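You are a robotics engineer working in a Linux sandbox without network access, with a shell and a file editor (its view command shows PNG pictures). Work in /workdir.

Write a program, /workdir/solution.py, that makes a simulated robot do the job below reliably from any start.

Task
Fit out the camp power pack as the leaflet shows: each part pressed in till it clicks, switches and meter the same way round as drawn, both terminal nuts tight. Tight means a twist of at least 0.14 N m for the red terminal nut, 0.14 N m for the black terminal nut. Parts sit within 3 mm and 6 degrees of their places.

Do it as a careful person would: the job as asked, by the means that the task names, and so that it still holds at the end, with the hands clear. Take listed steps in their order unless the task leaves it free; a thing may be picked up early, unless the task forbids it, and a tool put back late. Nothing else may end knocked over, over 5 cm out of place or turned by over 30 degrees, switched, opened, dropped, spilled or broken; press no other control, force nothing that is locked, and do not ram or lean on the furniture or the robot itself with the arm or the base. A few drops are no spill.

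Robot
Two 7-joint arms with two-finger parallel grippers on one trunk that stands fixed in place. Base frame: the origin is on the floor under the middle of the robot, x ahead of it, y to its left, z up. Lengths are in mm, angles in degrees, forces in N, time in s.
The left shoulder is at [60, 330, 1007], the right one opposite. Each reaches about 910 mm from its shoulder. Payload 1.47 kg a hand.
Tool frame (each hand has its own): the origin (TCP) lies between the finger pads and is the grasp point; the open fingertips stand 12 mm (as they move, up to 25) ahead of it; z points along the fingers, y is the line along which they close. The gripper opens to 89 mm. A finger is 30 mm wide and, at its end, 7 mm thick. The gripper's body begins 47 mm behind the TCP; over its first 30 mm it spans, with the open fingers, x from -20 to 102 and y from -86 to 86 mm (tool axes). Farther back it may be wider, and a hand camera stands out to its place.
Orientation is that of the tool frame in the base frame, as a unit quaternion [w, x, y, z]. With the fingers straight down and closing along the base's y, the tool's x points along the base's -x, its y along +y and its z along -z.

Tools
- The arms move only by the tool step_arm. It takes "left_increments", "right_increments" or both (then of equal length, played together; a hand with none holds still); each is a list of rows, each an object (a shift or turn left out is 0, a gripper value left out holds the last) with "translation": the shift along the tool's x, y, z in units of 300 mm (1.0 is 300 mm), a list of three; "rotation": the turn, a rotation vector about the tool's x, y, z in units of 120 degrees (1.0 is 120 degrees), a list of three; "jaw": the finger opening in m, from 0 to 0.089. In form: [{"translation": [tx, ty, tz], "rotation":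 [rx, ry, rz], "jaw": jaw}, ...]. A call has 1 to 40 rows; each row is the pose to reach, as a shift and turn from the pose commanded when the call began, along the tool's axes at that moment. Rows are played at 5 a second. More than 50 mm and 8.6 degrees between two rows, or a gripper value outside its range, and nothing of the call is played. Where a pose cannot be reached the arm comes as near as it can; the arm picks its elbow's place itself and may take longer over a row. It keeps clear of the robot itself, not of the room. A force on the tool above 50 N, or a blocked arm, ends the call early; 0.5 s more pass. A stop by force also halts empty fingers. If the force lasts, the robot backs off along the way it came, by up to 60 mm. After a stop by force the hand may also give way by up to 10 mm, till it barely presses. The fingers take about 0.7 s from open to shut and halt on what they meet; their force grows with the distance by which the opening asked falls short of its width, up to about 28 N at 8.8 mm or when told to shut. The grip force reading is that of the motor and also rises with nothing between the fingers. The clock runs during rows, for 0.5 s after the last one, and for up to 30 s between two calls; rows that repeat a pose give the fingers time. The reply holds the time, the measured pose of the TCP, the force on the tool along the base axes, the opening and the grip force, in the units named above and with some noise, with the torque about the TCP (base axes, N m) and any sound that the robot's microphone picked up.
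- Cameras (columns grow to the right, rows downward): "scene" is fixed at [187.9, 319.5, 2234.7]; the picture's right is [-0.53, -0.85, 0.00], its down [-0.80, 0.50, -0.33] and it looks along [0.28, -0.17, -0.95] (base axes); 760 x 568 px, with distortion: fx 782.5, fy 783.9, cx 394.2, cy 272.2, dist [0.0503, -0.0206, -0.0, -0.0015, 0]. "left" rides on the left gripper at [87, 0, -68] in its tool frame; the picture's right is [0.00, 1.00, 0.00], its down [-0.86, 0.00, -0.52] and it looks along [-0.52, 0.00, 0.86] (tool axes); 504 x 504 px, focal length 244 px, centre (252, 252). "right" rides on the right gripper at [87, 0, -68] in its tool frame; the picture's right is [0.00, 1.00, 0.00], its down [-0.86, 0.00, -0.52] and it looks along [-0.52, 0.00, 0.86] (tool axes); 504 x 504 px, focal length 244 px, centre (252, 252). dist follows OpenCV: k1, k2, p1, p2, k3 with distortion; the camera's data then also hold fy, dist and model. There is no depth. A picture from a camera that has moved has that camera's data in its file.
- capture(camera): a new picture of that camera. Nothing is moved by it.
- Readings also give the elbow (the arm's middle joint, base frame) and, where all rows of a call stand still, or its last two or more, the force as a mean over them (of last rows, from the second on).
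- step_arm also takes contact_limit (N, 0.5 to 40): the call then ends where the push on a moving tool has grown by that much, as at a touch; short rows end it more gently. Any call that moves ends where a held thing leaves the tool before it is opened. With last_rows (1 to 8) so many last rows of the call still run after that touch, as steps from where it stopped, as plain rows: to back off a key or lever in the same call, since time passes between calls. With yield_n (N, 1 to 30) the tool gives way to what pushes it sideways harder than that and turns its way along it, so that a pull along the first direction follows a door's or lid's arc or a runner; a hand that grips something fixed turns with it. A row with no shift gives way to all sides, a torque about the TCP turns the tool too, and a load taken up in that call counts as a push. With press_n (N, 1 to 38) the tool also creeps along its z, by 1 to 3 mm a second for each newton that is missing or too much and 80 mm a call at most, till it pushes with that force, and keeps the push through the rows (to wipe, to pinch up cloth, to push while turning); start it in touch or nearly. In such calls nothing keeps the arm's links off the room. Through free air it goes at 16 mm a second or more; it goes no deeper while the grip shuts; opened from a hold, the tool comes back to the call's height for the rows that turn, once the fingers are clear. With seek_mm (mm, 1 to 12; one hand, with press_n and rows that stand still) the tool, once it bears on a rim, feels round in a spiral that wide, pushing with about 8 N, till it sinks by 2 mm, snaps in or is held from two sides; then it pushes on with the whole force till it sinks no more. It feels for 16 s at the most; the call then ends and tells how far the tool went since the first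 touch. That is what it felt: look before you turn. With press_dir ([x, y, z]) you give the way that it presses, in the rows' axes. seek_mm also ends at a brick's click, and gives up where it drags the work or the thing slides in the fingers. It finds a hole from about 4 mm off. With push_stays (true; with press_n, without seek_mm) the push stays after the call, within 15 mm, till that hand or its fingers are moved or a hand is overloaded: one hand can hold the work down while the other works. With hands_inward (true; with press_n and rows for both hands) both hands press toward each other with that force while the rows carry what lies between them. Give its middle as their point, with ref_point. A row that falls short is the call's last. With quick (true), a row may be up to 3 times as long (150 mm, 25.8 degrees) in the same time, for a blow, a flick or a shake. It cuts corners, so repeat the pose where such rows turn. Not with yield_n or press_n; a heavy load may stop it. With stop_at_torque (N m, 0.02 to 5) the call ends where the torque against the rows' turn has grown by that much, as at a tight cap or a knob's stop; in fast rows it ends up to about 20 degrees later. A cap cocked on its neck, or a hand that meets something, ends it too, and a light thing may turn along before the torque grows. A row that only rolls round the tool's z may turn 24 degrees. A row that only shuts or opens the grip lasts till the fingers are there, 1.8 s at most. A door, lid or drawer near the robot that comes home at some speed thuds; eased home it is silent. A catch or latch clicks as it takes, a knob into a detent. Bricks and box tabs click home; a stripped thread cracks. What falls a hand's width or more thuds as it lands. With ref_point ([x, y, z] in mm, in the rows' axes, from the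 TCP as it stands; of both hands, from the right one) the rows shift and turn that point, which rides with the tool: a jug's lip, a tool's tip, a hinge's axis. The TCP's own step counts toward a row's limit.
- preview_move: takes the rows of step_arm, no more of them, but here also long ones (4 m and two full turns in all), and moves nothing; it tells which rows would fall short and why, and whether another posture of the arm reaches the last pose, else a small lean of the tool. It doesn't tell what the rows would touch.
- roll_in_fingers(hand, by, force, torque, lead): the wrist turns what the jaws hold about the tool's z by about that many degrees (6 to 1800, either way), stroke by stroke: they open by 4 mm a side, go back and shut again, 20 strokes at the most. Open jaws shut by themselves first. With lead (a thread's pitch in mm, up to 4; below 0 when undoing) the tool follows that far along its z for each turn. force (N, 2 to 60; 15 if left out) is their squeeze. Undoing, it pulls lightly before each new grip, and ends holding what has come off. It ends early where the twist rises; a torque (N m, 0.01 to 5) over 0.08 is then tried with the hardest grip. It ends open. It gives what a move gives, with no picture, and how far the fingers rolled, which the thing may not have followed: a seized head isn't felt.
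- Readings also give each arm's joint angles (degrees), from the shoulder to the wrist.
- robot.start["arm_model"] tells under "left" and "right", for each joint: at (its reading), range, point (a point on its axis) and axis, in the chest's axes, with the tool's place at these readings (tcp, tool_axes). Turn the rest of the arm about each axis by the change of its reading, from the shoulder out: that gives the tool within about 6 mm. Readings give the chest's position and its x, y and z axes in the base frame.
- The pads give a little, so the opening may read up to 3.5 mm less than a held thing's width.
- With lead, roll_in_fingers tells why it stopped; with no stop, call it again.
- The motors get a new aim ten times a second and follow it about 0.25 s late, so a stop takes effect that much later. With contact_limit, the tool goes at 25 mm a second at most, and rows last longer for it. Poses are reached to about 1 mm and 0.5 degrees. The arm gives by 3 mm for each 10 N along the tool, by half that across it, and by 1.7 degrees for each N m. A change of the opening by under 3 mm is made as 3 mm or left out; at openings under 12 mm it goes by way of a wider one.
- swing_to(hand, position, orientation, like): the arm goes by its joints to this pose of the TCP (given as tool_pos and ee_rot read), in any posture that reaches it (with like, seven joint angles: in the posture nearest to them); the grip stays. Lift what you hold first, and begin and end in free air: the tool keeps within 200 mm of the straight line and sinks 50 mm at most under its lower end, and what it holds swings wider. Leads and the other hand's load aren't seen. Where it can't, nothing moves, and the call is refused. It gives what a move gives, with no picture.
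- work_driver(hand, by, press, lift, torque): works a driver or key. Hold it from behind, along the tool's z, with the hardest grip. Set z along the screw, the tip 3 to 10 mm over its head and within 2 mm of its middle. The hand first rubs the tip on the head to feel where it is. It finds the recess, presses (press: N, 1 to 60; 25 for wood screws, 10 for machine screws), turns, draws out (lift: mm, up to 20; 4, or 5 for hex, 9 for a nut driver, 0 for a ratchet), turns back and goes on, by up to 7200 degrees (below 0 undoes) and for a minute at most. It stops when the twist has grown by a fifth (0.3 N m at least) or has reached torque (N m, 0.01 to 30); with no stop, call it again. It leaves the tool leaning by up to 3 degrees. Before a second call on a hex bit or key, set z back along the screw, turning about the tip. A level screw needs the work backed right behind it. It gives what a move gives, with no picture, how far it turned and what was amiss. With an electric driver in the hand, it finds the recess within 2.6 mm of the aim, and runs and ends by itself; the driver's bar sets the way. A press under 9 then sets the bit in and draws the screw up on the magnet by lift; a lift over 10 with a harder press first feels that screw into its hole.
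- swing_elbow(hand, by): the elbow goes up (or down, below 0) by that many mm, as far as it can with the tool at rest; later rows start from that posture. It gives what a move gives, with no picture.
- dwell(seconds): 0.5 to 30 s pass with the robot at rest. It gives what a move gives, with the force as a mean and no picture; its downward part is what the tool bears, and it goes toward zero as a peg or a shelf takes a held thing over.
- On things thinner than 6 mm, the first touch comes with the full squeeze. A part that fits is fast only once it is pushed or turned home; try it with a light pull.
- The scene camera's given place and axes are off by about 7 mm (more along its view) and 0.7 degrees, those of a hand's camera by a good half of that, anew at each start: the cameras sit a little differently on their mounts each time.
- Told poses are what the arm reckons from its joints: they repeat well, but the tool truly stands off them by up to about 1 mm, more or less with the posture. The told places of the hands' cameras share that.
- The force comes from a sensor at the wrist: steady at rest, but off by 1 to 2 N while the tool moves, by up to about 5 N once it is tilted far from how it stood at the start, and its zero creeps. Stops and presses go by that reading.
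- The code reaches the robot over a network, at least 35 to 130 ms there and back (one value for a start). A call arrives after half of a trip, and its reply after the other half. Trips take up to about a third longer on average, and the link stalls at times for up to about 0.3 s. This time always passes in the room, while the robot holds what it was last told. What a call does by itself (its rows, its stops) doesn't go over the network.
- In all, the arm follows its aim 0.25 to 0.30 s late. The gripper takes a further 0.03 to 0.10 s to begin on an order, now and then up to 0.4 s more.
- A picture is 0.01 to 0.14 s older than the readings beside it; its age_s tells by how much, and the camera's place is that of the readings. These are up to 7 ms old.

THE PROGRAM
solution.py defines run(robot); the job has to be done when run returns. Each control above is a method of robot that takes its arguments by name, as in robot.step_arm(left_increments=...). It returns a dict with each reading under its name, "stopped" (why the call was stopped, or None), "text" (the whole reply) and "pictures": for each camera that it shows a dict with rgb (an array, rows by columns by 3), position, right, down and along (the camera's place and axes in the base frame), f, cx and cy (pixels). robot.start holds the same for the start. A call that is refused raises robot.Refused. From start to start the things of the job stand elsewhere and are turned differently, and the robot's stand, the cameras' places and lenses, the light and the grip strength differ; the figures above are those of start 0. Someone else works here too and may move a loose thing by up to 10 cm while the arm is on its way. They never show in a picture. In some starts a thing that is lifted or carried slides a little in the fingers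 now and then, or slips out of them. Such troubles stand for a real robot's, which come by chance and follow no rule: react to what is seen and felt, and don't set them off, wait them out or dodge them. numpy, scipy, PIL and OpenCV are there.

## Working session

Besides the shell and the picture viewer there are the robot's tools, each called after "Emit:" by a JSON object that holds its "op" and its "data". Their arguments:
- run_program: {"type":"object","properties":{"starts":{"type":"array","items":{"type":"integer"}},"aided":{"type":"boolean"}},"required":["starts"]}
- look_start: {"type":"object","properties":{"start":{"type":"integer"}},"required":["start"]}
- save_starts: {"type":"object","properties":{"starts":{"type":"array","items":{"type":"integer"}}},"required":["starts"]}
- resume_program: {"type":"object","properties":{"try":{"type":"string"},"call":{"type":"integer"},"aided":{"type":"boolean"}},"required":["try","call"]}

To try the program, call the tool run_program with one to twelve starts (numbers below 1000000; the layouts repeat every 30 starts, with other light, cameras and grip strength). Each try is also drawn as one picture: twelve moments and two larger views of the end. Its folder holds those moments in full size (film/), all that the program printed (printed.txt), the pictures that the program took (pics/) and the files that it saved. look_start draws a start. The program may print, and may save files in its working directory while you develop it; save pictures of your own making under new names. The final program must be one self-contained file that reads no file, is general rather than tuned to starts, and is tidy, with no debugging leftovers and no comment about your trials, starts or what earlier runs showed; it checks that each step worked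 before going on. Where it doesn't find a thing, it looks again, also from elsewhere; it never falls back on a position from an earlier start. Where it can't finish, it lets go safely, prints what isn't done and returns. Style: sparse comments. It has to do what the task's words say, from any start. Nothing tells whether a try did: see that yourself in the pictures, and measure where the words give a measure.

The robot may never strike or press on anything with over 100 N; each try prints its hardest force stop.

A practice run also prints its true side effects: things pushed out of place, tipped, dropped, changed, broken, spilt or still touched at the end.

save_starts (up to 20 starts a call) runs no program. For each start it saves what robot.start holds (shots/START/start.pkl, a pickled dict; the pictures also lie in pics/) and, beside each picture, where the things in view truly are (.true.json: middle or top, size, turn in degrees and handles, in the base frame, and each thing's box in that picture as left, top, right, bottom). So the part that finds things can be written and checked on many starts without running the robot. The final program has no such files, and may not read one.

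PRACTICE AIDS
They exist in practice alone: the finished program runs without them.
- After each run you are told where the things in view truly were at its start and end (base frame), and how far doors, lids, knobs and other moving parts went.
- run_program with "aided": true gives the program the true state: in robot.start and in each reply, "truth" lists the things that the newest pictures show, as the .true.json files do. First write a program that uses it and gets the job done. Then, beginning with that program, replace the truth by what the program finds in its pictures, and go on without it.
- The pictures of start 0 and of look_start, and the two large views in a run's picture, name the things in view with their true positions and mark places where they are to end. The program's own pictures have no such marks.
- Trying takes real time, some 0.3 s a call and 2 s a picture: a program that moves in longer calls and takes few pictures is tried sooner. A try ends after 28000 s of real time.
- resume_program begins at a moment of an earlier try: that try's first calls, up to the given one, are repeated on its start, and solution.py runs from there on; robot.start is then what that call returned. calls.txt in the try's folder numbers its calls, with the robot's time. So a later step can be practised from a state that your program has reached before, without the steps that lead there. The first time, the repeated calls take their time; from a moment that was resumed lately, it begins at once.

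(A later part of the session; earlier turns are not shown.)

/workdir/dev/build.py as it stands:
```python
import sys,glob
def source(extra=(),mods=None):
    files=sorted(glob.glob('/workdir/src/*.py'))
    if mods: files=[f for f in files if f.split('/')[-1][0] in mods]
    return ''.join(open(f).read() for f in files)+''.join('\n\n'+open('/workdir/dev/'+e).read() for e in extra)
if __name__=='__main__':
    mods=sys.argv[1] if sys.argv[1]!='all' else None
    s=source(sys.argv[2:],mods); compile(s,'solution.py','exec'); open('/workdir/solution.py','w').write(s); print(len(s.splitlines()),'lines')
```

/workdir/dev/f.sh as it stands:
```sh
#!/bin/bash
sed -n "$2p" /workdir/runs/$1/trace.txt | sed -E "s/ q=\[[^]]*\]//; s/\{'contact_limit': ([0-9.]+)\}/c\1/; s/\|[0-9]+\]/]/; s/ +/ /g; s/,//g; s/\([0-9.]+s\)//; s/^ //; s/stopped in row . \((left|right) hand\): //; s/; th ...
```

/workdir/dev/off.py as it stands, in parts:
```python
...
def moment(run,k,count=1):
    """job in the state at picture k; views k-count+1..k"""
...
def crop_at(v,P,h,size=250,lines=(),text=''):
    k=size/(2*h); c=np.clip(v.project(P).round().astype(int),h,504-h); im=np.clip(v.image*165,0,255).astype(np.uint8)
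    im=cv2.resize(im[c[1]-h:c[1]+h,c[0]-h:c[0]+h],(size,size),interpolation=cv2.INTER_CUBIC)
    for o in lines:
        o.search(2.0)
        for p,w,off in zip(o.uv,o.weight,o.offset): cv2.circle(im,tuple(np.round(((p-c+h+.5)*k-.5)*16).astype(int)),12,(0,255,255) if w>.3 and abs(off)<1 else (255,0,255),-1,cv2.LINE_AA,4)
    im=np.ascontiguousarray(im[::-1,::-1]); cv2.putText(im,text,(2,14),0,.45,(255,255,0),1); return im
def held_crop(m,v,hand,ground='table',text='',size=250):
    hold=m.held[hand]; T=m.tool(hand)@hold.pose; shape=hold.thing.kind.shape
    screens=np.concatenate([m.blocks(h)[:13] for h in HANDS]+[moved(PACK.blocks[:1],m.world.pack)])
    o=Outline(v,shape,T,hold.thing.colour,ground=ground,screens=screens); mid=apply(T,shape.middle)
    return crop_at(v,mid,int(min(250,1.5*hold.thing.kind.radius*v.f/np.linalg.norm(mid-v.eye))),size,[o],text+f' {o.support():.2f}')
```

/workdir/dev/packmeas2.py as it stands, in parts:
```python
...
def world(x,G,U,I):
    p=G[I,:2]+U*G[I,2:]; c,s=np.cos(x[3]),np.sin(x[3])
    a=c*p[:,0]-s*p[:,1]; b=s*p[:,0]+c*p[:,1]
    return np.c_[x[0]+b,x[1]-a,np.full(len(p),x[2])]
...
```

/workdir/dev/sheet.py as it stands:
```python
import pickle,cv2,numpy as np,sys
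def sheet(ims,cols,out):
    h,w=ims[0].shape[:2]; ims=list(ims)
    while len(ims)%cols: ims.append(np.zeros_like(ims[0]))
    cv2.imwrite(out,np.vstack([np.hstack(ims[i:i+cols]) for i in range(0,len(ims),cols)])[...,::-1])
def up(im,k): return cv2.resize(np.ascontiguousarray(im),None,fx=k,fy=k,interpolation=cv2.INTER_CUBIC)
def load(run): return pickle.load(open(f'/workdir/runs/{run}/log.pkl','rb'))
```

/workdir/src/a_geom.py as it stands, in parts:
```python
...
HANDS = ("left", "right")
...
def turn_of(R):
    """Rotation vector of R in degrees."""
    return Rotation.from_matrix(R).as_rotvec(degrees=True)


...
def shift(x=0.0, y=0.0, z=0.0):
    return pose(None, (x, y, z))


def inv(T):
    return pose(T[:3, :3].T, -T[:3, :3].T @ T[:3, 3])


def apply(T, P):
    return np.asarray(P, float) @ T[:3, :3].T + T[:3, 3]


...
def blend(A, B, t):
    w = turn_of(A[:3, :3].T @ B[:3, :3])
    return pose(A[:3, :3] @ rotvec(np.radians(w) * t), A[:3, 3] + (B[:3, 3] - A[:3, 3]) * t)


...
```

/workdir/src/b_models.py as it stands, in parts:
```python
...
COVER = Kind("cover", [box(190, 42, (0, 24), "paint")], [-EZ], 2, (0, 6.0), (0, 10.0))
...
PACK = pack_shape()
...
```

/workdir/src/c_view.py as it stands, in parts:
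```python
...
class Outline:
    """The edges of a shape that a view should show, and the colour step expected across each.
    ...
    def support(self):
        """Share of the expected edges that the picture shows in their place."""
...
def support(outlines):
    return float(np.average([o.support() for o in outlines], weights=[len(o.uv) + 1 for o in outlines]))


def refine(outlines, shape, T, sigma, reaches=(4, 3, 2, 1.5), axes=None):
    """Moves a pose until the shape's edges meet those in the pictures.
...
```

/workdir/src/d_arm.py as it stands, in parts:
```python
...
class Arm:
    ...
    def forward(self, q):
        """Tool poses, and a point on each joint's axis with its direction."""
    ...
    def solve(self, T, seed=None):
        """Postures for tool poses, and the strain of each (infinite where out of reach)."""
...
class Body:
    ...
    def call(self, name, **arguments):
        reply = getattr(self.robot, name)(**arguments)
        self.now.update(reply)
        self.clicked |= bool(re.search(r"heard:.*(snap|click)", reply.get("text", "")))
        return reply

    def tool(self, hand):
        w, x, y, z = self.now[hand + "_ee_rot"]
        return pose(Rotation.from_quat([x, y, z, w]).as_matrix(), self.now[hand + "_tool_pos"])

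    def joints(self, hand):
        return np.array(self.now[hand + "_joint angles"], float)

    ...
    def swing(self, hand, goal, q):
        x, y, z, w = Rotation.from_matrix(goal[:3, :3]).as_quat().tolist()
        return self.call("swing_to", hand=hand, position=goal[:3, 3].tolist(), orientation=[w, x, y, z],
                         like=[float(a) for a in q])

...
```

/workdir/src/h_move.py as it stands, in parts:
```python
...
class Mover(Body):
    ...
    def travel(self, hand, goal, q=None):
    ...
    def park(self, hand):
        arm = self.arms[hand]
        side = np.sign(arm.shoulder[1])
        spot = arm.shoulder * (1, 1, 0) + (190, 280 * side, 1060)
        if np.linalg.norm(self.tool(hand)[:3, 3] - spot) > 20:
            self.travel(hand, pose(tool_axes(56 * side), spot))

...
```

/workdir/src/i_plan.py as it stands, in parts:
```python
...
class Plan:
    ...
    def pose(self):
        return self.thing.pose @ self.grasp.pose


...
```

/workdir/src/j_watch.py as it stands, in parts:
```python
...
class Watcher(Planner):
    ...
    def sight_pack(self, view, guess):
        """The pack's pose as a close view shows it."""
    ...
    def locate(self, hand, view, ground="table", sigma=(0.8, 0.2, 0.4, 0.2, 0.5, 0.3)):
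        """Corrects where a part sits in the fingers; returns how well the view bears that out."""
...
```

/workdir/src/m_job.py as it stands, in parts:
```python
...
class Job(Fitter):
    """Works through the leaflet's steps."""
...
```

```bash
cd /workdir/dev; export OMP_NUM_THREADS=1 OPENBLAS_NUM_THREADS=1; grep -n "heard" ../runs/027_start7/trace.txt | sed -E 's/^([0-9]+): +([0-9]+).*heard(.*)/\2\3/' | tr '\n' ' '; echo; grep -E "^STEP" ../runs/027_start7/trace.txt | awk '{printf "%s@%s ",$2,$(NF-1)}'; echo; ls ../shots/1/ ../shots/1/pics; head -c 700 ../shots/1/pics/000_left.true.json; cat > t_tmp.py <<'E'
from off import *
ims=[]
for run,k in (('027_start7',115),('027_start7',116),('027_start15',174)):
    m,vs=moment(run,k); v=vs[0]
    ims.append(crop_at(v,apply(m.world.pack,(-52.5,-62,10)),230,520,[],f'{run} {k}'))
sheet(ims,3,'/tmp/a.png')
E
python t_tmp.py
```

```text
273: snap 301: snap 331: snap 357: snap 400: snap 451: snap 521: snap 569: snap 634: snap 686: snap 738: snap 801: snap 932: snap 999: snap 1055: snap 1100: snap 1186: thud 1233: snap 
0@63 1@148 2@246 3@279 4@307 5@337 6@363 7@405 8@457 9@527 10@575 11@640 12@692 13@744 14@807 15@936 16@1005 17@1060 18@1105 19@1154 
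../shots/1/:
pics
start.pkl

../shots/1/pics:
000_left.json
000_left.png
000_left.true.json
000_right.json
000_right.png
000_right.true.json
000_scene.json
000_scene.png
000_scene.true.json
{"time_s": 0.0, "things": [{"name": "yellow blade fuse", "centre": [552.0, 67.0, 744.0], "size": [9.0, 29.0, 34.0], "yaw": 102.0, "tilt": 90, "foot_top_z": [740.0, 749.0], "box": [205, 233, 228, 247]}, {"name": "yellow blade fuse", "centre": [250.0, 288.0, 744.0], "size": [9.0, 29.0, 34.0], "yaw": 18.0, "tilt": 90, "foot_top_z": [740.0, 749.0], "box": [393, 0, 417, 9]}, {"name": "green blade fuse", "centre": [212.0, 303.0, 744.0], "size": [9.0, 29.0, 34.0], "yaw": 151.0, "tilt": 90, "foot_top_z": [740.0, 749.0]}, {"name": "orange blade fuse", "centre": [224.0, 174.0, 744.0], "size": [9.0, 29.0, 34.0], "yaw": 174.0, "tilt": 90, "foot_top_z": [740.0, 749.0]}, {"name": "red blade fuse", "centre
```

View /tmp/a.png

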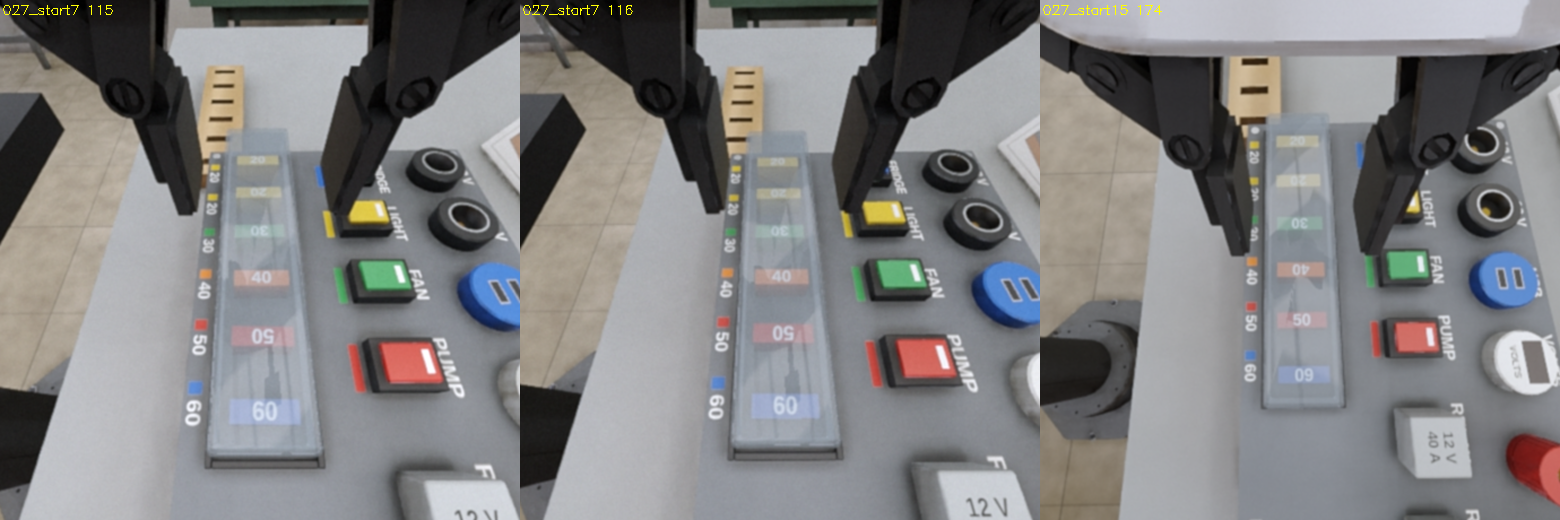

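```bash
cd /workdir/dev; export OMP_NUM_THREADS=1 OPENBLAS_NUM_THREADS=1; cat > t_tmp.py <<'E'
from off import *
ims=[]
for run,k in (('027_start7',114),('027_start7',116),('027_start15',174),('027_start12',123)):
    m,vs=moment(run,k); v=vs[0]; pack,fit=m.sight_pack(v,m.world.pack); T=pack@shift(-52.5,-62,0)
    if m.held[v.hand]: T=m.tool(v.hand)@m.held[v.hand].pose
    f=lambda T:[Outline(v,COVER.shape,T,'clear',ground='face',screens=v.robot)]
    R=refine(f,COVER.shape,T,(3,1,2,1,2,1),(5,4,3,2,1.5),pack[:3,:3]); D=inv(T)@R
    print(run,k,apply(inv(T),v.eye).round(),fit,support(f(T)),support(f(R)),D[:3,3],turn_of(D[:3,:3]))
    s=np.sign(apply(inv(T),v.eye)[0])
    ims.append(crop_at(v,apply(T,(90*s,0,10)),60,400,f(T)+[Outline(v,PACK,pack)],f'{run} {k}'))
sheet(ims,4,'/tmp/a.png')
E
python t_tmp.py
```

```text
027_start7 114 [82. -5. 95.] 0.6257426888269779 0.4230120559737742 0.5365478658379614 [ 1.7  -0.27 -0.66] [-0.3   0.83 -0.05]
027_start7 116 [ 84.  -5. 153.] 0.650177407812995 0.2928186683596869 0.6834509255885765 [ 0.45 -0.47  3.03] [0.07 1.66 0.21]
027_start15 174 [ 65.  -5. 180.] 0.7281533240805226 0.6325800271080292 0.7735311092455885 [-1.78 -0.16  1.21] [ 0.01  0.16 -0.08]
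027_start12 123 [ 91.   2. 158.] 0.733967374279356 0.5829810532804002 0.789631057249173 [-1.13 -0.12  0.8 ] [ 0.03 -0.16 -0.21]
```

View /tmp/a.png

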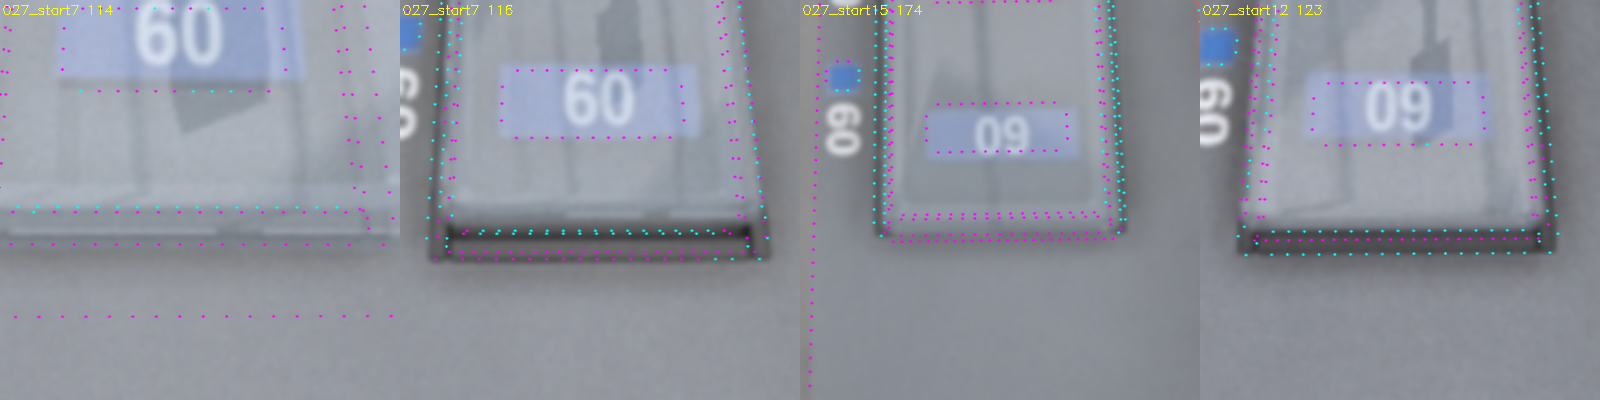

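```bash
cd /workdir; dev/f.sh 027_start7 1432,1480 150 | grep -v picture; echo; dev/f.sh 027_start7 158,185 150 | grep -v picture; echo; sed -n '884,887p;990,993p' runs/027_start21/trace.txt | cut -c1-170; sed -n '906,910p' runs/027_start2/trace.txt | cut -c1-170
```

```text
1173 [2190] r c4.0 p=[663.8 -238.9 769.0] f=[-0.2 -0.5 -0.1] o=34.0/28.2 TOUCH 
1174 [2191] r p=[663.9 -238.9 769.0] f=[-0.2 -0.5 -0.1] o=48.1/0.1 
1175 [2193] r p=[650.2 -238.1 842.5] f=[-0.5 -0.6 -0.2] o=48.1/0.0 
CONFIRM* red key True fit 0.69 moved [ 1.1 -0.7] 0.1
CLOSE_IN
PLAN 3.1 red key right at [ 652. -240. 751.] lean 0 w14 o28 snug=True to None 
1178 [2197] r p=[650.5 -238.4 842.5] f=[-0.3 -0.5 -0.4] o=28.1/0.0 
1179 [2198] swing r p=[630.1 -239.7 851.5] f=[-0.2 -0.1 -0.5] o=28.1/0.0 
CONFIRM* red key True fit 0.70 moved [-0.5 -0.1] 0.3
TAKE
1182 [2201] r p=[630.5 -239.6 822.8] f=[0.0 -0.5 0.1] o=28.1/0.1 
1183 [2204] r c5.0 p=[629.9 -239.7 776.8] f=[-0.3 -0.6 -0.2] o=28.1/0.1 
1184 [2205] r p=[630.3 -239.4 777.3] f=[-0.3 0.1 0.2] o=14.1/27.8 
1185 [2206] r p=[629.4 -240.2 821.6] f=[-0.2 -0.5 -0.6] o=14.1/27.2 
HAND_OVER
1186 [2209] r p=[629.3 -240.5 923.6] f=[-0.2 -0.2 0.0] o=1.9/0.0 the held thing left the tool heard: thud
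TROUBLE in hand_over: the red key slipped out of the fingers
RECOVER
1187 [2212] swing r p=[249.9 -609.5 1059.2] f=[-0.1 -0.4 -0.6] o=1.9/0.1 
CLOSE_IN
LOOK_AT
1188 [2214] swing r p=[589.7 -246.9 936.5] f=[-0.1 -0.1 -0.3] o=1.9/0.1 
1191 [2218] swing r p=[633.0 -207.2 937.3] f=[-0.2 -0.6 -0.8] o=1.9/0.0 
DISCOVER 1 ['red key [ 712. -333.] 0.66']
PLAN 3.2 red key right at [ 712. -333. 751.] lean 0 w14 o28 snug=True to None 
1194 [2223] r p=[633.0 -206.9 937.9] f=[-0.1 -0.4 -0.4] o=28.1/0.0 
1195 [2224] swing r p=[715.2 -312.7 851.9] f=[-0.2 -0.3 -0.3] o=28.1/0.0 
CONFIRM* red key True fit 0.65 moved [0.8 0.3] 2.0
TAKE
1198 [2227] r p=[716.4 -311.9 822.4] f=[0.1 -0.5 0.0] o=28.1/0.0 
1199 [2230] r c5.0 p=[715.2 -312.6 776.8] f=[-0.4 -0.4 -0.3] o=28.1/0.1 
1200 [2232] r p=[715.4 -312.3 776.9] f=[-0.5 -0.2 -0.2] o=14.1/28.4 
1201 [2233] r p=[714.5 -312.1 821.5] f=[-0.1 -0.7 -0.8] o=14.1/27.7 
HAND_OVER
1202 [2236] r p=[715.5 -311.8 844.2] f=[0.0 -0.3 -0.3] o=14.1/28.5 
1203 [2240] swing r p=[442.5 -293.5 843.3] f=[-0.4 -0.2 -0.4] o=14.1/28.2 
1204 [2242] l p=[250.2 610.1 1060.2] f=[0.2 -0.6 -0.3] o=19.6/0.1 
1205 [2244] l p=[210.8 551.3 1340.2] f=[0.2 -0.5 -0.4] o=19.6/0.0 
REFUSED swing_to it found no way there; nothing moved
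1206 [2246] swing l p=[402.9 311.9 1313.2] f=[0.0 -0.1 0.5] o=19.6/0.0 
1207 [2248] swing l p=[332.6 10.3 1339.9] f=[0.6 0.7 0.8] o=19.6/0.1 
1208 [2252] l p=[505.6 -189.7 905.0] f=[0.4 0.8 1.4] o=19.6/0.0 
LOCATE 0.33 [0.5 0. 0.1] [ 0. -0. 0.]

149 [298] r p=[623.0 -25.7 908.6] f=[-0.1 -0.5 0.1] o=42.2/0.1 
150 [301] swing r p=[390.6 -60.2 888.6] f=[0.1 -0.3 -0.1] o=42.2/0.0 
151 [302] r p=[391.5 -61.3 845.3] f=[-0.1 -0.5 0.1] o=42.2/0.0 
CONFIRM* black nut True fit 0.78 moved [-0.4 -0.3] 1.2
TAKE
154 [305] r p=[391.3 -60.9 814.1] f=[-0.1 0.3 0.0] o=42.2/0.0 
155 [308] r c5.0 p=[390.6 -61.3 769.8] f=[-0.1 -0.3 -0.1] o=42.2/0.1 
156 [309] r p=[390.1 -60.9 769.9] f=[-0.1 -0.4 -0.1] o=15.9/0.1 
157 [310] r p=[390.0 -60.8 769.7] f=[0.0 -0.4 0.0] o=42.2/0.0 
158 [312] r p=[390.5 -60.8 844.5] f=[0.0 -0.4 -0.1] o=42.2/0.1 
TROUBLE in take: the fingers did not close on the black nut as expected
RECOVER
159 [313] r p=[390.8 -60.9 889.0] f=[-0.2 -0.4 -0.1] o=42.2/0.1 
160 [317] swing r p=[250.2 -610.2 1059.8] f=[0.0 -0.2 0.0] o=42.2/0.1 
CLOSE_IN
PLAN 2.2 black nut right at [391. -61. 749.] lean 0 w28 o42 snug=True to None 
161 [322] swing r p=[389.9 -60.5 889.6] f=[-0.1 -0.6 0.2] o=42.2/0.0 
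162 [323] r p=[391.2 -61.6 844.3] f=[0.1 -0.4 0.1] o=42.2/0.1 
CONFIRM* black nut False GONE fit 0.78 moved [0. 0.] 0.0
DISCOVER 1 ['black nut [374. 36.] 0.72']
PLAN 2.1 black nut right at [374. 36. 749.] lean 0 w28 o42 snug=True to None 
165 [327] swing r p=[374.3 36.0 844.8] f=[-0.2 -0.7 0.3] o=42.2/0.2 
CONFIRM* black nut True fit 0.73 moved [-0.4 -0.2] 2.9
TAKE
168 [330] r p=[373.9 35.7 814.6] f=[-0.1 0.1 0.0] o=42.2/0.1 

   751 [1449|2803]  l  p=[249.4, 609.3, 1160.2] f=[-0.4, 0.3, 0.1] o=41.9/0.0 q=[-54, -24, -1, 108, 0, 96, 1]  
   752 [1453|2806] swing l  p=[451.0, 42.6, 1160.4] f=[-1.0, 0.2, 0.2] o=41.9/0.1 q=[40, 13, 0, 68, -7, 107, -42]  
   753 [1455|2809]  l  p=[468.3, 29.4, 1072.0] f=[-0.9, 0.5, 0.3] o=41.9/0.1 q=[39, 12, 1, 83, -7, 92, -40]  
TROUBLE in close_in: the left arm stopped short (None)
   838 [1622|3074]  r  p=[303.8, 345.9, 814.4] f=[0.8, -0.1, -1.0] o=28.7/27.9 q=[73, 59, -1, 53, -9, 64, -111]  
LAY_DOWN
   839 [1623|3077]  r  p=[295.2, 322.1, 912.6] f=[0.7, -0.1, -0.8] o=28.7/27.9 q=[74, 47, -3, 59, -7, 70, -113]  
TROUBLE in lay_down: the right arm stopped short (None)
CONFIRM* green switch True  fit 0.66 moved [0.2 0.2] 0.1
DISCOVER 3 ['orange fuse [515. 230.] 0.33', 'orange fuse [538.  21.] 0.30', 'orange fuse [536.  92.] 0.34']
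TAKE
   743 [1549|2986]  r  p=[481.5, 119.7, 807.3] f=[-3.8, -1.8, -2.1] o=55.1/0.0 q=[45, 39, 3, 89, -2, 53, -125]  
TROUBLE in take: the right arm stopped short (None)
```

```bash
cd /workdir; cat src/e_stock.py
```

```text
# ---------------------------------------------------------------- finding the loose things

HUES = dict(red=(2, 8), orange=(25, 7), wood=(35, 8), yellow=(47, 8), green=(125, 25), blue=(221, 16))
SEEDS = list(HUES) + ["black", "white", "clear"]
STOCK = [step[:2] for step in STEPS] + [(RACK, "wood"), (BLOCK, "wood")]


def by_kind(pairs):
    return {kind: list(dict.fromkeys(c for k, c in pairs if k is kind)) for kind, _ in pairs}


def likeness(rgb):
    """How much each pixel looks like each colour, on a ground that is 1."""
    hue, sat, value = np.moveaxis(cv2.cvtColor(np.maximum(rgb, 1e-3), cv2.COLOR_RGB2HSV), -1, 0)
    blueness = (rgb[..., 2] - rgb[..., 0]) / np.maximum(value, 0.3)
    vivid, dull = ramp(sat, 0.15, 0.3) * ramp(value, 0.25, 0.45), ramp(sat, 0.28, 0.16)
    out = {name: vivid * ramp(np.abs(wrap(hue - centre)), 1.7 * width, width) for name, (centre, width) in HUES.items()}
    out["black"] = ramp(value, 0.9, 0.6) * ramp(sat * value, 0.18, 0.1)
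    out["hole"] = ramp(value, 0.72, 0.55)
    out["white"] = out["grey"] = dull * ramp(value, 0.35, 0.5) * (0.75 + ramp(np.abs(value - 1), 0.03, 0.07) / 4)
    out["clear"] = ramp(blueness, 0.02, 0.05) * dull * ramp(value, 0.6, 0.72)
    out["bright"] = dull * ramp(value, 1.05, 1.12)
    out["bare"] = ramp(sat, 0.2, 0.1) * ramp(value, 0.58, 0.88) * (1 - out["bright"])
    return out


def gains(rgb):
    """For each colour, how much better it explains each pixel than the bare ground does."""
    like = likeness(rgb)
    out = {name: 1.25 * value - 0.25 - 0.75 * like["bare"] - 0.25 * like["bare"] * value
           for name, value in like.items()}
    out["grey"] = out["grey"] - 0.6 * like["black"]
    out["white"] = out["white"] - like["black"]
    out["glass"] = 0.6 - 1.4 * like["bright"] - 0.4 * like["bare"]
    out["clear"] = like["grey"] * (1 - like["hole"]) * (2 * like["clear"] - 1)
    return out


class Sight:
    """A view of the table, evened out so that the bare table is 1 all over."""

    def __init__(self, view, world):
        self.view = view
        self.hidden = view.hidden | ~view.mask([world.table]) | view.mask(world.fixtures(), 3)
        small = cv2.resize(view.image, None, fx=1 / 6, fy=1 / 6, interpolation=cv2.INTER_AREA)
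        shown = cv2.resize(np.float32(self.hidden), small.shape[1::-1], interpolation=cv2.INTER_AREA) == 0
        light = np.ones(3, np.float32)
        for tint, dark, blur in ((0.1, 0.7, 40), (0.035, 0.85, 12), (0.025, 0.9, 5), (0.02, 0.92, 4)):
            ratio = small / light
            value = ratio.mean(2)
            bare = np.float32(shown & (np.ptp(ratio, axis=2) < tint) & (value > dark) & (value * dark < 1))[..., None]
            light = ((cv2.GaussianBlur(small * bare, (0, 0), blur) + 0.01 * light)
                     / (cv2.GaussianBlur(bare, (0, 0), blur)[..., None] + 0.01))
        self.image = view.image / cv2.resize(light, view.image.shape[1::-1])
        self.taken = {}

    def covered(self, but=None):
        return np.any([self.hidden] + [mask for thing, mask in self.taken.items() if thing is not but], 0)

    def take(self, thing):
        grow = 2 + int(1.5 * self.view.f / np.linalg.norm(thing.middle - self.view.eye))
        self.taken[thing] = self.view.mask(thing.bodies(), grow)

    def sample(self, P, but=None):
        """Colours at points, and which of the points are shown."""
        return self.view.read(self.view.project(P), self.image), self.view.shows(P, self.covered(but))


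def best_sights(sights, spot, radius, but=None, count=3):
    """The views that show a spot best."""
    P = square(spot, 4, radius / 4)
    worth = np.array([(s.view.shows(P, s.covered(but)).mean() * (s.view.eye - spot)[2]) ** 2
                      / np.sum((s.view.eye - spot) ** 2) ** 2 for s in sights])
    return [sights[k] for k in np.argsort(-worth)[:count] if worth[k] > 0.15 * worth.max()]


def labels(view, shape, T, P):
    """Which solid a view should show at each of the points."""
    return shape.cast(apply(inv(T), view.eye), (P.reshape(-1, 3) - view.eye) @ T[:3, :3])[1]


def match(sights, kind, colours, spot, but=None):
    """For each way that a kind can rest, its likeliest rough poses near a spot: (score, thing)."""
    shape = kind.shape
    cell, half, reach = kind.radius / 15, 21, 13
    centre = np.array([*spot[:2], TABLE + 12])
    poses = [pose(rot(EZ, yaw), (*spot[:2], TABLE)) @ kind.rests[k] for k, yaw in kind.ways]
    scores = np.zeros((len(poses), len(colours), (2 * reach + 1) ** 2), np.float32)
    for sight in sights:
        rgb, shown = sight.sample(square(centre, half + reach, cell), but)
        gain = gains(rgb)
        seen = np.array([labels(sight.view, shape, T, square(centre, half, cell)) for T in poses])
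        for name in {s.colour for s in shape.solids}:
            template = np.float32(np.isin(seen, [i for i, s in enumerate(shape.solids) if s.colour == name]))
            for k, colour in enumerate(colours if name == "paint" else [name]):
                windows = sliding_window_view(np.float32(gain[colour] * shown), (2 * half + 1,) * 2)
                product = template @ windows.reshape(scores.shape[2], -1).T
                scores[:, slice(k, k + 1) if name == "paint" else slice(None)] += product[:, None]
    steps, out = square(np.zeros(3), reach, cell).reshape(-1, 3), []
    for rest in range(len(kind.rests)):
        mine = [way for way, (k, _) in enumerate(kind.ways) if k == rest]
        for _ in range(2):
            if mine:
                way, k, at = np.unravel_index(np.argmax(scores[mine]), scores[mine].shape)
                out.append((scores[mine[way], k, at] * cell ** 2 * (1.0 if rest < kind.usual else 0.85),
                            Thing(kind, colours[k], shift(*steps[at]) @ poses[mine[way]])))
                mine = [w for w in mine if abs(wrap(kind.ways[w][1] - kind.ways[mine[way]][1])) > 20]
    return out


def explained(sights, thing, but=None):
    """The area that a thing explains better than the bare table, the area shown and the area hidden."""
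    cell = thing.kind.radius / 24
    P = square(thing.middle, 36, cell)
    total = area = unseen = 0.0
    for sight in sights:
        rgb, shown = sight.sample(P, but)
        gain, seen = gains(rgb), labels(sight.view, thing.kind.shape, thing.pose, P).reshape(shown.shape)
        for i, solid in enumerate(thing.kind.shape.solids):
            total += gain[solid.tint(thing.colour)][shown & (seen == i)].sum()
        area += (shown & (seen >= 0)).sum()
        unseen += (~shown & (seen >= 0)).sum()
    return np.array([total, area, unseen]) * cell ** 2


def settle(sights, thing, but=None):
    """Fits a resting thing's pose to its edges."""
    shape, hidden = thing.kind.shape, [s.covered(but) for s in sights]
    nearest = min(np.linalg.norm(s.view.eye - thing.middle) for s in sights)
    first = float(np.clip((2 + thing.kind.radius / 30) * sights[0].view.f / nearest, 2.5, 7))
    thing.pose = refine(lambda T: [Outline(s.view, shape, T, thing.colour, h) for s, h in zip(sights, hidden)],
                        shape, thing.pose, (2, 2, 0.01, 0.01, 0.01, 8), np.geomspace(first, 1.5, 4))
    return thing


def worth(sights, thing, but=None):
    """Settles a thing's pose and tells how well the views bear it out; 0 if they do not."""
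    gain, area, unseen = explained(sights, settle(sights, thing, but), but) / len(sights)
    thing.fit = support([Outline(s.view, thing.kind.shape, thing.pose, thing.colour, s.covered(but)) for s in sights])
    thing.share = gain / max(area, 1)
    plain = thing.fit > 0.3 and thing.share > 0.2 or thing.fit > 0.12 and thing.kind is COVER and thing.share > 0.4
    return gain * (thing.fit + 0.1) if plain and area > 0.6 * unseen else 0.0


def identify(sights, spot, kinds, but=None):
    """The thing that best explains what the views show at a spot, if any does, and its worth."""
    found = []
    for kind, colours in kinds.items():
        chosen = best_sights(sights, spot, kind.radius, but)
        rough = match(chosen, kind, colours, spot, but) if chosen else []
        if rough and kind.radius > 50:
            chosen = best_sights(sights, rough[0][1].middle, kind.radius, but) or chosen
            rough = match(chosen, kind, colours, rough[0][1].middle, but)
        found += [(score / len(chosen), thing, chosen) for score, thing in rough]
    found.sort(key=lambda entry: -entry[0])
    rated = [(thing, worth(chosen, thing, but)) for score, thing, chosen in found[:7] if score > 0.6 * found[0][0]]
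    return max([(None, 0.0)] + rated, key=lambda entry: entry[1])


def discover(sights, centre, radius, wanted):
    """Finds the things round a spot that are not accounted for yet."""
    cell = 3.0
    P = square((*centre[:2], TABLE + 10), int(radius / cell), cell)
    likes, weights = [], []
    for sight in sights:
        rgb, shown = sight.sample(P)
        like = likeness(rgb)
        like["white"], like["black"] = like["bright"], like["black"] * like["hole"]
        likes.append(np.float16([like[name] for name in SEEDS]))
        weights.append(shown * np.float32((300 / np.linalg.norm(P - sight.view.eye, axis=2)) ** 4))
    total = np.maximum(sum(weights), 0.3)
    tried, found = np.zeros(total.shape, bool), []
    maps = None
    while True:
        if maps is None:
            maps = sum(like * (w * s.view.shows(P, s.covered())) for like, w, s in zip(likes, weights, sights)) / total
            maps = ndimage.gaussian_filter(maps, (0, 2, 2))
        strength = maps.sum(0) * ~tried
        at = np.unravel_index(np.argmax(strength), strength.shape)
        if strength[at] < 0.35:
            return found
        present = {name for name, value in zip(SEEDS, maps[(slice(None), *at)]) if value > 0.2 * strength[at]}
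        kinds = {kind: colours for kind, colours in wanted.items()
                 if present & {s.tint(c) for s in kind.shape.solids for c in colours if not s.flat}}
        tried |= np.linalg.norm(P - P[at], axis=2) < 14
        thing = identify(sights, P[at], kinds)[0]
        if thing:
            found.append(thing)
            maps = None
            for sight in sights:
                sight.take(thing)
```

```bash
cd /workdir; sed -n '874,887p' runs/027_start21/trace.txt | cut -c1-170; cat > dev/x_prev.py <<'E'
def run(robot):
    m = Job(robot)
    m.park("right")
    try:
        m.park("left")
    except Trouble as e:
        print("park", e)
        for by in (60, 120):
            r = m.call("swing_elbow", hand="left", by=by); print(m.joints("left"), r["stopped"], m.now["left_elbow"])
        q, s = m.arms["left"].solve(m.tool("left"))
        try:
            r = m.swing("left", m.tool("left"), q[0]); print("swing", m.joints("left"), r["stopped"])
        except robot.Refused as e:
            print(e)
        return
    print(m.now["right_elbow"], m.joints("right"))
    def preview(hand, goal):
        start = m.tool(hand); back = inv(start); n = 40
        P = [blend(start, goal, k / n) for k in range(1, n + 1)]
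        rows = [dict(translation=((back @ T)[:3, 3] / 300).tolist(), rotation=(turn_of((back @ T)[:3, :3]) / 120).tolist()) for T in P]
        r = robot.preview_move(**{hand + "_increments": rows})
        return r["text"], P
    q = np.array([65, 7, 11, 38, -2, 135, -17.])
    T = m.arms["left"].forward(q[None])[0][0]
    m.travel("left", pose(T[:3, :3], (420, 0, 1150)))
    for spot in ((244, -285, 900), (280, -285, 900), (320, -285, 900), (360, -330, 900), (250, -150, 900), (200, -100, 900), (200, 0, 900), (300, -450, 900), (250, -200, 1100), (250, -300, 1200)):
        text, P = preview("left", pose(T[:3, :3], spot))
        print(spot, text[:420].replace("\n", " | "))
E
python dev/build.py all x_prev.py
```

```text
   742 [1436|2788] swing l  p=[513.3, -6.4, 885.3] f=[-1.0, 0.3, 0.1] o=41.9/0.0 q=[38, 28, 1, 92, -8, 68, -38]  
   743 [1438|2789]  l  p=[514.6, -5.7, 844.3] f=[-1.0, -0.1, 0.2] o=41.9/0.1 q=[38, 31, 1, 94, -8, 63, -38]  
   745 picture #100 left
CONFIRM* grey relay False  fit 0.70 moved [0. 0.] 0.0
LOOK_AT
   746 [1440|2793]  l  p=[514.1, -5.1, 889.4] f=[-0.7, 0.6, -0.1] o=41.9/0.1 q=[38, 28, 2, 91, -8, 69, -38]  
   747 [1443|2796] swing l  p=[249.3, 609.4, 1060.6] f=[-0.9, 0.3, 0.2] o=41.9/0.0 q=[-55, -28, 0, 128, 0, 80, 0]  
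   748 [1446|2799] swing r  p=[515.6, -11.3, 835.4] f=[1.2, -0.6, -1.2] o=36.0/0.0 q=[30, 24, 3, 109, 12, 46, -87]  
   750 picture #101 right
CONFIRM* grey relay True  fit 0.68 moved [0.5 0.8] 0.0
   751 [1449|2803]  l  p=[249.4, 609.3, 1160.2] f=[-0.4, 0.3, 0.1] o=41.9/0.0 q=[-54, -24, -1, 108, 0, 96, 1]  
   752 [1453|2806] swing l  p=[451.0, 42.6, 1160.4] f=[-1.0, 0.2, 0.2] o=41.9/0.1 q=[40, 13, 0, 68, -7, 107, -42]  
   753 [1455|2809]  l  p=[468.3, 29.4, 1072.0] f=[-0.9, 0.5, 0.3] o=41.9/0.1 q=[39, 12, 1, 83, -7, 92, -40]  
TROUBLE in close_in: the left arm stopped short (None)
2440 lines
```

Emit:
{"op": "run_program", "data": {"starts": [1,25]}}

```text
start 1: the program ran to its end; ended at 10 s after 13 calls; force stops 0; side effects: none; picture: runs/028_start1/film.png
truly, at the start (base frame, mm): yellow blade fuse middle [552.0, 67.0, 744.0], turned 102.0 degrees; yellow blade fuse middle [250.0, 288.0, 744.0], turned 18.0 degrees; green blade fuse middle [212.0, 303.0, 744.0], turned 151.0 degrees; orange blade fuse middle [224.0, 174.0, 744.0], turned 174.0 degrees; red blade fuse middle [391.0, 191.0, 744.0], turned -102.0 degrees; blue blade fuse middle [599.0, 209.0, 744.0], turned 25.0 degrees; blue switch module middle [595.0, 132.0, 751.0], turned 161.0 degrees; yellow switch module middle [278.0, 487.0, 751.0], turned 122.0 degrees; green switch module middle [366.0, 443.0, 751.0], turned -17.0 degrees; red switch module middle [573.0, 352.0, 751.0], turned 146.0 degrees; lighter outlet middle [283.0, -355.0, 754.0], turned 106.0 degrees; lighter outlet middle [243.0, -285.0, 754.0], turned -127.0 degrees; usb outlet middle [582.0, -478.0, 754.0], turned 68.0 degrees; volt meter middle [250.0, -26.0, 754.0], turned -122.0 degrees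; grey relay middle [401.0, -317.0, 754.0], turned -4.0 degrees; grey relay middle [299.0, -527.0, 754.0], turned -116.0 degrees
truly, at the end (base frame, mm): yellow blade fuse middle [552.0, 67.0, 744.0], turned 102.0 degrees; yellow blade fuse middle [250.0, 288.0, 744.0], turned 18.0 degrees; green blade fuse middle [212.0, 303.0, 744.0], turned 151.0 degrees; orange blade fuse middle [224.0, 174.0, 744.0], turned 174.0 degrees; red blade fuse middle [391.0, 191.0, 744.0], turned -102.0 degrees; blue blade fuse middle [599.0, 209.0, 744.0], turned 25.0 degrees; blue switch module middle [595.0, 132.0, 751.0], turned 161.0 degrees; yellow switch module middle [278.0, 487.0, 751.0], turned 122.0 degrees; green switch module middle [366.0, 443.0, 751.0], turned -17.0 degrees; red switch module middle [573.0, 352.0, 751.0], turned 146.0 degrees; lighter outlet middle [283.0, -355.0, 754.0], turned 106.0 degrees; lighter outlet middle [243.0, -285.0, 754.0], turned -127.0 degrees; usb outlet middle [582.0, -478.0, 754.0], turned 68.0 degrees; volt meter middle [250.0, -26.0, 754.0], turned -122.0 degrees; grey relay middle [401.0, -317.0, 754.0], turned -4.0 degrees; grey relay middle [299.0, -527.0, 754.0], turned -116.0 degrees
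[9.0, -257.9, 1291.1] [-55.1 -27.5  -0.6 127.7  -0.2  79.8   0.3]
(244, -285, 900) left hand would fall short: row 36, 37, 38, 39, 40 (row 36: the arm would meet the other arm; short by 5.0 mm and 0.0 degrees; no clear posture reaches the last pose from here; it does with the tool turned by [-30.0, 1.0, 0.0] degrees about the base axes)
(280, -285, 900) every row is in reach
(320, -285, 900) every row is in reach
(360, -330, 900) left hand would fall short: row 38, 39, 40 (row 38: the arm is stretched; short by 6.0 mm and 0.0 degrees; no clear posture reaches the last pose from here; it does with the tool turned by [-11.0, -10.0, 0.0] degrees about the base axes)
(250, -150, 900) every row is in reach
(200, -100, 900) every row is in reach
(200, 0, 900) every row is in reach
(300, -450, 900) left hand would fall short: row 27, 28, 29, 30, 31, 32, 33, 34, 35, 36, 37, 38, 39, 40 (row 27: the arm is stretched; short by 11.0 mm and 0.0 degrees; no clear posture reaches the last pose from here)
(250, -200, 1100) every row is in reach
(250, -300, 1200) left hand would fall short: row 25, 26, 27, 28, 29, 30, 31, 32, 33, 34, 35, 36, 37, 38, 39, 40 (row 25: the arm is stretched; short by 9.0 mm and 0.0 degrees; no clear posture reaches the last pose from here; it does with the tool turned by [-30.0, 1.0, 0.0] degrees about the base axes)

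start 25: the program ran to its end; ended at 15 s after 4 calls; force stops 0; side effects: none; picture: runs/028_start25/film.png
truly, at the start (base frame, mm): yellow blade fuse middle [551.0, 498.0, 744.0], turned 37.0 degrees; yellow blade fuse middle [577.0, 305.0, 744.0], turned -125.0 degrees; green blade fuse middle [453.0, 55.0, 744.0], turned -67.0 degrees; orange blade fuse middle [442.0, 132.0, 744.0], turned -169.0 degrees; red blade fuse middle [441.0, 192.0, 744.0], turned -88.0 degrees; blue blade fuse middle [636.0, 331.0, 744.0], turned -41.0 degrees; blue switch module middle [792.0, 463.0, 751.0], turned -37.0 degrees; yellow switch module middle [687.0, 467.0, 751.0], turned -114.0 degrees; green switch module middle [590.0, 393.0, 751.0], turned 0.0 degrees; red switch module middle [819.0, 402.0, 751.0], turned 132.0 degrees; lighter outlet middle [481.0, -400.0, 754.0], turned -14.0 degrees; lighter outlet middle [683.0, -261.0, 754.0], turned -103.0 degrees; usb outlet middle [464.0, -217.0, 754.0], turned -158.0 degrees; volt meter middle [565.0, -255.0, 754.0], turned -138.0 degrees; grey relay middle [607.0, -324.0, 754.0], turned 84.0 degrees; grey relay middle [747.0, -226.0, 754.0], turned 144.0 degrees
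truly, at the end (base frame, mm): yellow blade fuse middle [551.0, 498.0, 744.0], turned 37.0 degrees; yellow blade fuse middle [577.0, 305.0, 744.0], turned -125.0 degrees; green blade fuse middle [453.0, 55.0, 744.0], turned -67.0 degrees; orange blade fuse middle [442.0, 132.0, 744.0], turned -169.0 degrees; red blade fuse middle [441.0, 192.0, 744.0], turned -88.0 degrees; blue blade fuse middle [636.0, 331.0, 744.0], turned -41.0 degrees; blue switch module middle [792.0, 463.0, 751.0], turned -37.0 degrees; yellow switch module middle [687.0, 467.0, 751.0], turned -114.0 degrees; green switch module middle [590.0, 393.0, 751.0], turned 0.0 degrees; red switch module middle [819.0, 402.0, 751.0], turned 132.0 degrees; lighter outlet middle [481.0, -400.0, 754.0], turned -14.0 degrees; lighter outlet middle [683.0, -261.0, 754.0], turned -103.0 degrees; usb outlet middle [464.0, -217.0, 754.0], turned -158.0 degrees; volt meter middle [565.0, -255.0, 754.0], turned -138.0 degrees; grey relay middle [607.0, -324.0, 754.0], turned 84.0 degrees; grey relay middle [747.0, -226.0, 754.0], turned 144.0 degrees
park no free way
[-105.8   29.   118.   118.7  -26.1   77.4 -158.1] None [71.9, 457.8, 1274.9]
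[-139.    14.5  142.7  119.9   -9.3   71.9 -172.4] None [56.0, 376.0, 1301.1]
swing [-28.5 -12.7  25.6 120.1   5.5  71.4 174.9] None
```

```bash
cd /workdir; for r in 0 3 24; do echo == $r; ls runs/027_start$r; tail -3 runs/027_start$r/trace.txt 2>/dev/null | cut -c1-200; done; cat src/f_grasp.py; du -sh runs; df -h /workdir | tail -1
```

```text
== 0
pics
printed.txt
solution.py
trace.txt
   59 picture #18 left
   60 [85|99] swing l  p=[483.7, 517.5, 936.7] f=[0.3, -0.1, 0.3] o=88.8/0.0 q=[-22, -13, -4, 146, 34, 22, -55]  
   62 picture #19 left
== 3
pics
printed.txt
solution.py
trace.txt
   60 picture #18 left
   61 [87|98] swing l  p=[380.3, 521.3, 937.3] f=[0.3, 0.0, -0.2] o=88.8/0.1 q=[-28, -33, -8, 161, 28, 28, -58]  
   63 picture #19 left
== 24
pics
printed.txt
solution.py
trace.txt
   59 picture #18 left
   60 [84|94] swing l  p=[485.2, 520.5, 936.6] f=[0.2, 0.2, 0.1] o=88.7/0.0 q=[-19, -12, -7, 146, 33, 22, -54]  
   62 picture #19 left


# ---------------------------------------------------------------- grasps

class Grasp:
    """A tool pose in a part's frame and the width held; snug if the pads lie flat on the part."""

    def __init__(self, T, width, cost, snug=True):
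        self.pose, self.width, self.cost, self.snug = T, width, cost, snug

    def turned(self, S):
        return Grasp(S @ self.pose, self.width, self.cost, self.snug)


def effort(area, lean):
    return 60.0 / area + (lean / 22.0) ** 2


def bite(solid, closing, approach, walls, lean):
    """Places the pads over as much of a solid as the walls (normal, least height) allow."""
    R = np.column_stack([np.cross(closing, approach), closing, approach])
    centre, half = (solid.lo + solid.hi) / 2, (solid.hi - solid.lo) / 2
    endways = abs(closing[2]) > 0.9
    width = 2 * half[0] if solid.round and not endways else 2 * float(np.abs(closing) @ half)
    if width > 60:
        return None
    first, second = (EX, EY) if endways else (EZ, np.cross(EZ, closing))
    line = solid.round and not endways
    spans = [min(float(np.abs(axis) @ half), 16) for axis in (first, second * (not line))]
    a, b = np.meshgrid(*[(np.arange(12) - 5.5) / 6 * s for s in spans])
    face = (np.outer(a, first) + np.outer(b, second)) @ R
    inset = 3.0 * line * np.abs(second @ R)
    dx, dz = np.arange(-27, 27.1, 0.5), np.arange(-14, 27, 0.5)
    in_x = np.clip(15.5 - inset[0] - np.abs(face[:, 0] - dx[:, None]), 0, 1)
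    in_z = np.clip(19.0 - inset[2] - np.abs(face[:, 2] - dz[:, None] + 18.5), 0, 1)
    area = in_x @ in_z.T / len(face) * 4 * spans[0] * (spans[1] or 8)
    pads = corners((-15, -width / 2 - 12, -37), (15, width / 2 + 12, 0)) @ R.T + centre
    for normal, least in walls:
        along = normal @ R
        area = area * ((pads @ normal).min() + along[0] * dx[:, None] + along[2] * dz >= least)
    i, j = np.unravel_index(np.argmax(area * (1 - 0.002 * np.abs(dx)[:, None] - 0.001 * np.abs(dz))), area.shape)
    if area[i, j] < 36:
        return None
    return Grasp(pose(R, centre + R @ (dx[i], 0, dz[j] - tip(width))), width, effort(area[i, j], lean) + 1.5 * endways)


def symmetries(kind):
    count = kind.turns or 24
    return np.array([pose(rot(EZ, 360 * k / count)) for k in range(count)])


@functools.lru_cache(maxsize=None)
def head_grasps(kind):
    """Grasps from above with which a part can be pressed in; one of each symmetric set."""
    solid = kind.shape.solids[kind.head[0]]
    out = []
    for turn in np.arange(0, 360 / (kind.turns or 24), 15 if solid.round else 90):
        closing = rot(EZ, turn) @ EY
        for lean in (0, 6, -6, 12, -12, 18, -18, 24, -24):
            out.append(bite(solid, closing, rot(closing, lean) @ -EZ, [(EZ, kind.head[1])], lean))
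    return [g for g in out if g is not None]


@functools.lru_cache(maxsize=None)
def table_grasps(kind, rest, by_foot):
    """Grasps of a resting part: by its foot, leaving the head free, or anywhere firm."""
    up = kind.rests[rest][2, :3]
    solid = kind.shape.solids[(kind.foot if by_foot else kind.head)[0]]
    walls = [(up, (kind.shape.points @ up).min() + 1.7)] + [(-EZ, -kind.foot[1])] * by_foot
    if not solid.round:
        ways = [(solid, EX), (solid, EY)]
    elif abs(up[2]) > 0.9:
        ways = [(solid, rot(EZ, turn) @ EX) for turn in range(0, 180, 15)]
    else:
        ways = [(solid, unit(np.cross(up, EZ)))]
    if not by_foot:
        low, high = kind.shape.lo[2], kind.shape.hi[2]
        ways.append((box(*(solid.hi - solid.lo)[:2] * 0.7, (low, high), "paint"), EZ))
    out = []
    for (part, closing), sign in itertools.product(ways, (1, -1)):
        if abs(closing @ up) < 0.4:
            down = unit(closing * (closing @ up) - up)
            for lean in (0, 10, -10, 20, -20, 30, -30, 38, -38, 46, -46):
                out.append(bite(part, sign * closing, rot(closing, lean) @ down, walls, lean))
    return [g for g in out if g is not None]


@functools.lru_cache(maxsize=None)
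def loose_grasps(kind, rest):
    """Grasps of a resting part from any side, in which it may turn as the fingers shut."""
    P = apply(kind.rests[rest], kind.shape.points)
    top, long = P[:, 2].max(), kind is COVER
    pad = np.array([(x, 0, z) for x in np.arange(-14, 15, 2.0) for z in np.arange(-36, 0, 2.0)])
    out = []
    for side, lean, roll in itertools.product((0, 180) if long else range(0, 360, 12),
                                              (0, 7, -7, 13, -13, 19, -19, 26, -26, 35), (0, 10, -10, 17, -17)):
        R = rot(EZ, side) @ rot(EX, roll) @ tool_axes(0, lean)
        along, across = rot(EZ, side)[:, :2].T
        width = float(np.ptp(P @ R[:, 1]))
        face, drop = pad @ R.T, width / 2 * abs(R[2, 1])
        for depth in {min(top - 1.7, 19.0), min(top - 1.7, 9.0 + 2 * drop)}:
            rise = top - depth + drop + 15 * abs(R[2, 0])
            covered = face[face[:, 2] + rise + drop < top]
            if len(covered) < 20 or width > 60:
                continue
            centre = across * (np.ptp(P @ across) / 2 + (P @ across).min()) - covered.mean(0) * (1, 1, 0) + rise * EZ
            for offset in (0, 25, -25, 45, -45) if long else (0, 6, -6):
                T = inv(kind.rests[rest]) @ pose(R, centre + offset * along) @ shift(z=-tip(width))
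                askew = 2.0 + abs(roll) / 7 + abs(offset) / (25 if long else 8)
                out.append(Grasp(T, width, effort(2.0 * len(covered), lean) + askew, snug=False))
    return sorted(out, key=lambda g: g.cost)
1.9G	runs
/dev/vda        252G  3.4G   78G   5% /
```

```bash
cd /workdir/dev; export OMP_NUM_THREADS=1 OPENBLAS_NUM_THREADS=1; cat > t_hov.py <<'E'
from off import *
ims=[]
for a in sys.argv[1:]:
    n,k=a.split(':'); run=n if 'start' in n else f'027_start{n}'; m,vs=moment(run,int(k)); v=vs[0]; hand=[h for h in HANDS if m.held[h]][0]
    b=m.held[hand].pose; s=m.locate(hand,v,'face')
    ims.append(held_crop(m,v,hand,'face',a,300))
sheet(ims,4,"/tmp/a.png")
E
python t_hov.py 7:86 7:75 7:111 7:43 7:48 7:127 28:101 28:93 28:112 12:97 12:53 13:23
```

```text
(no output)
```

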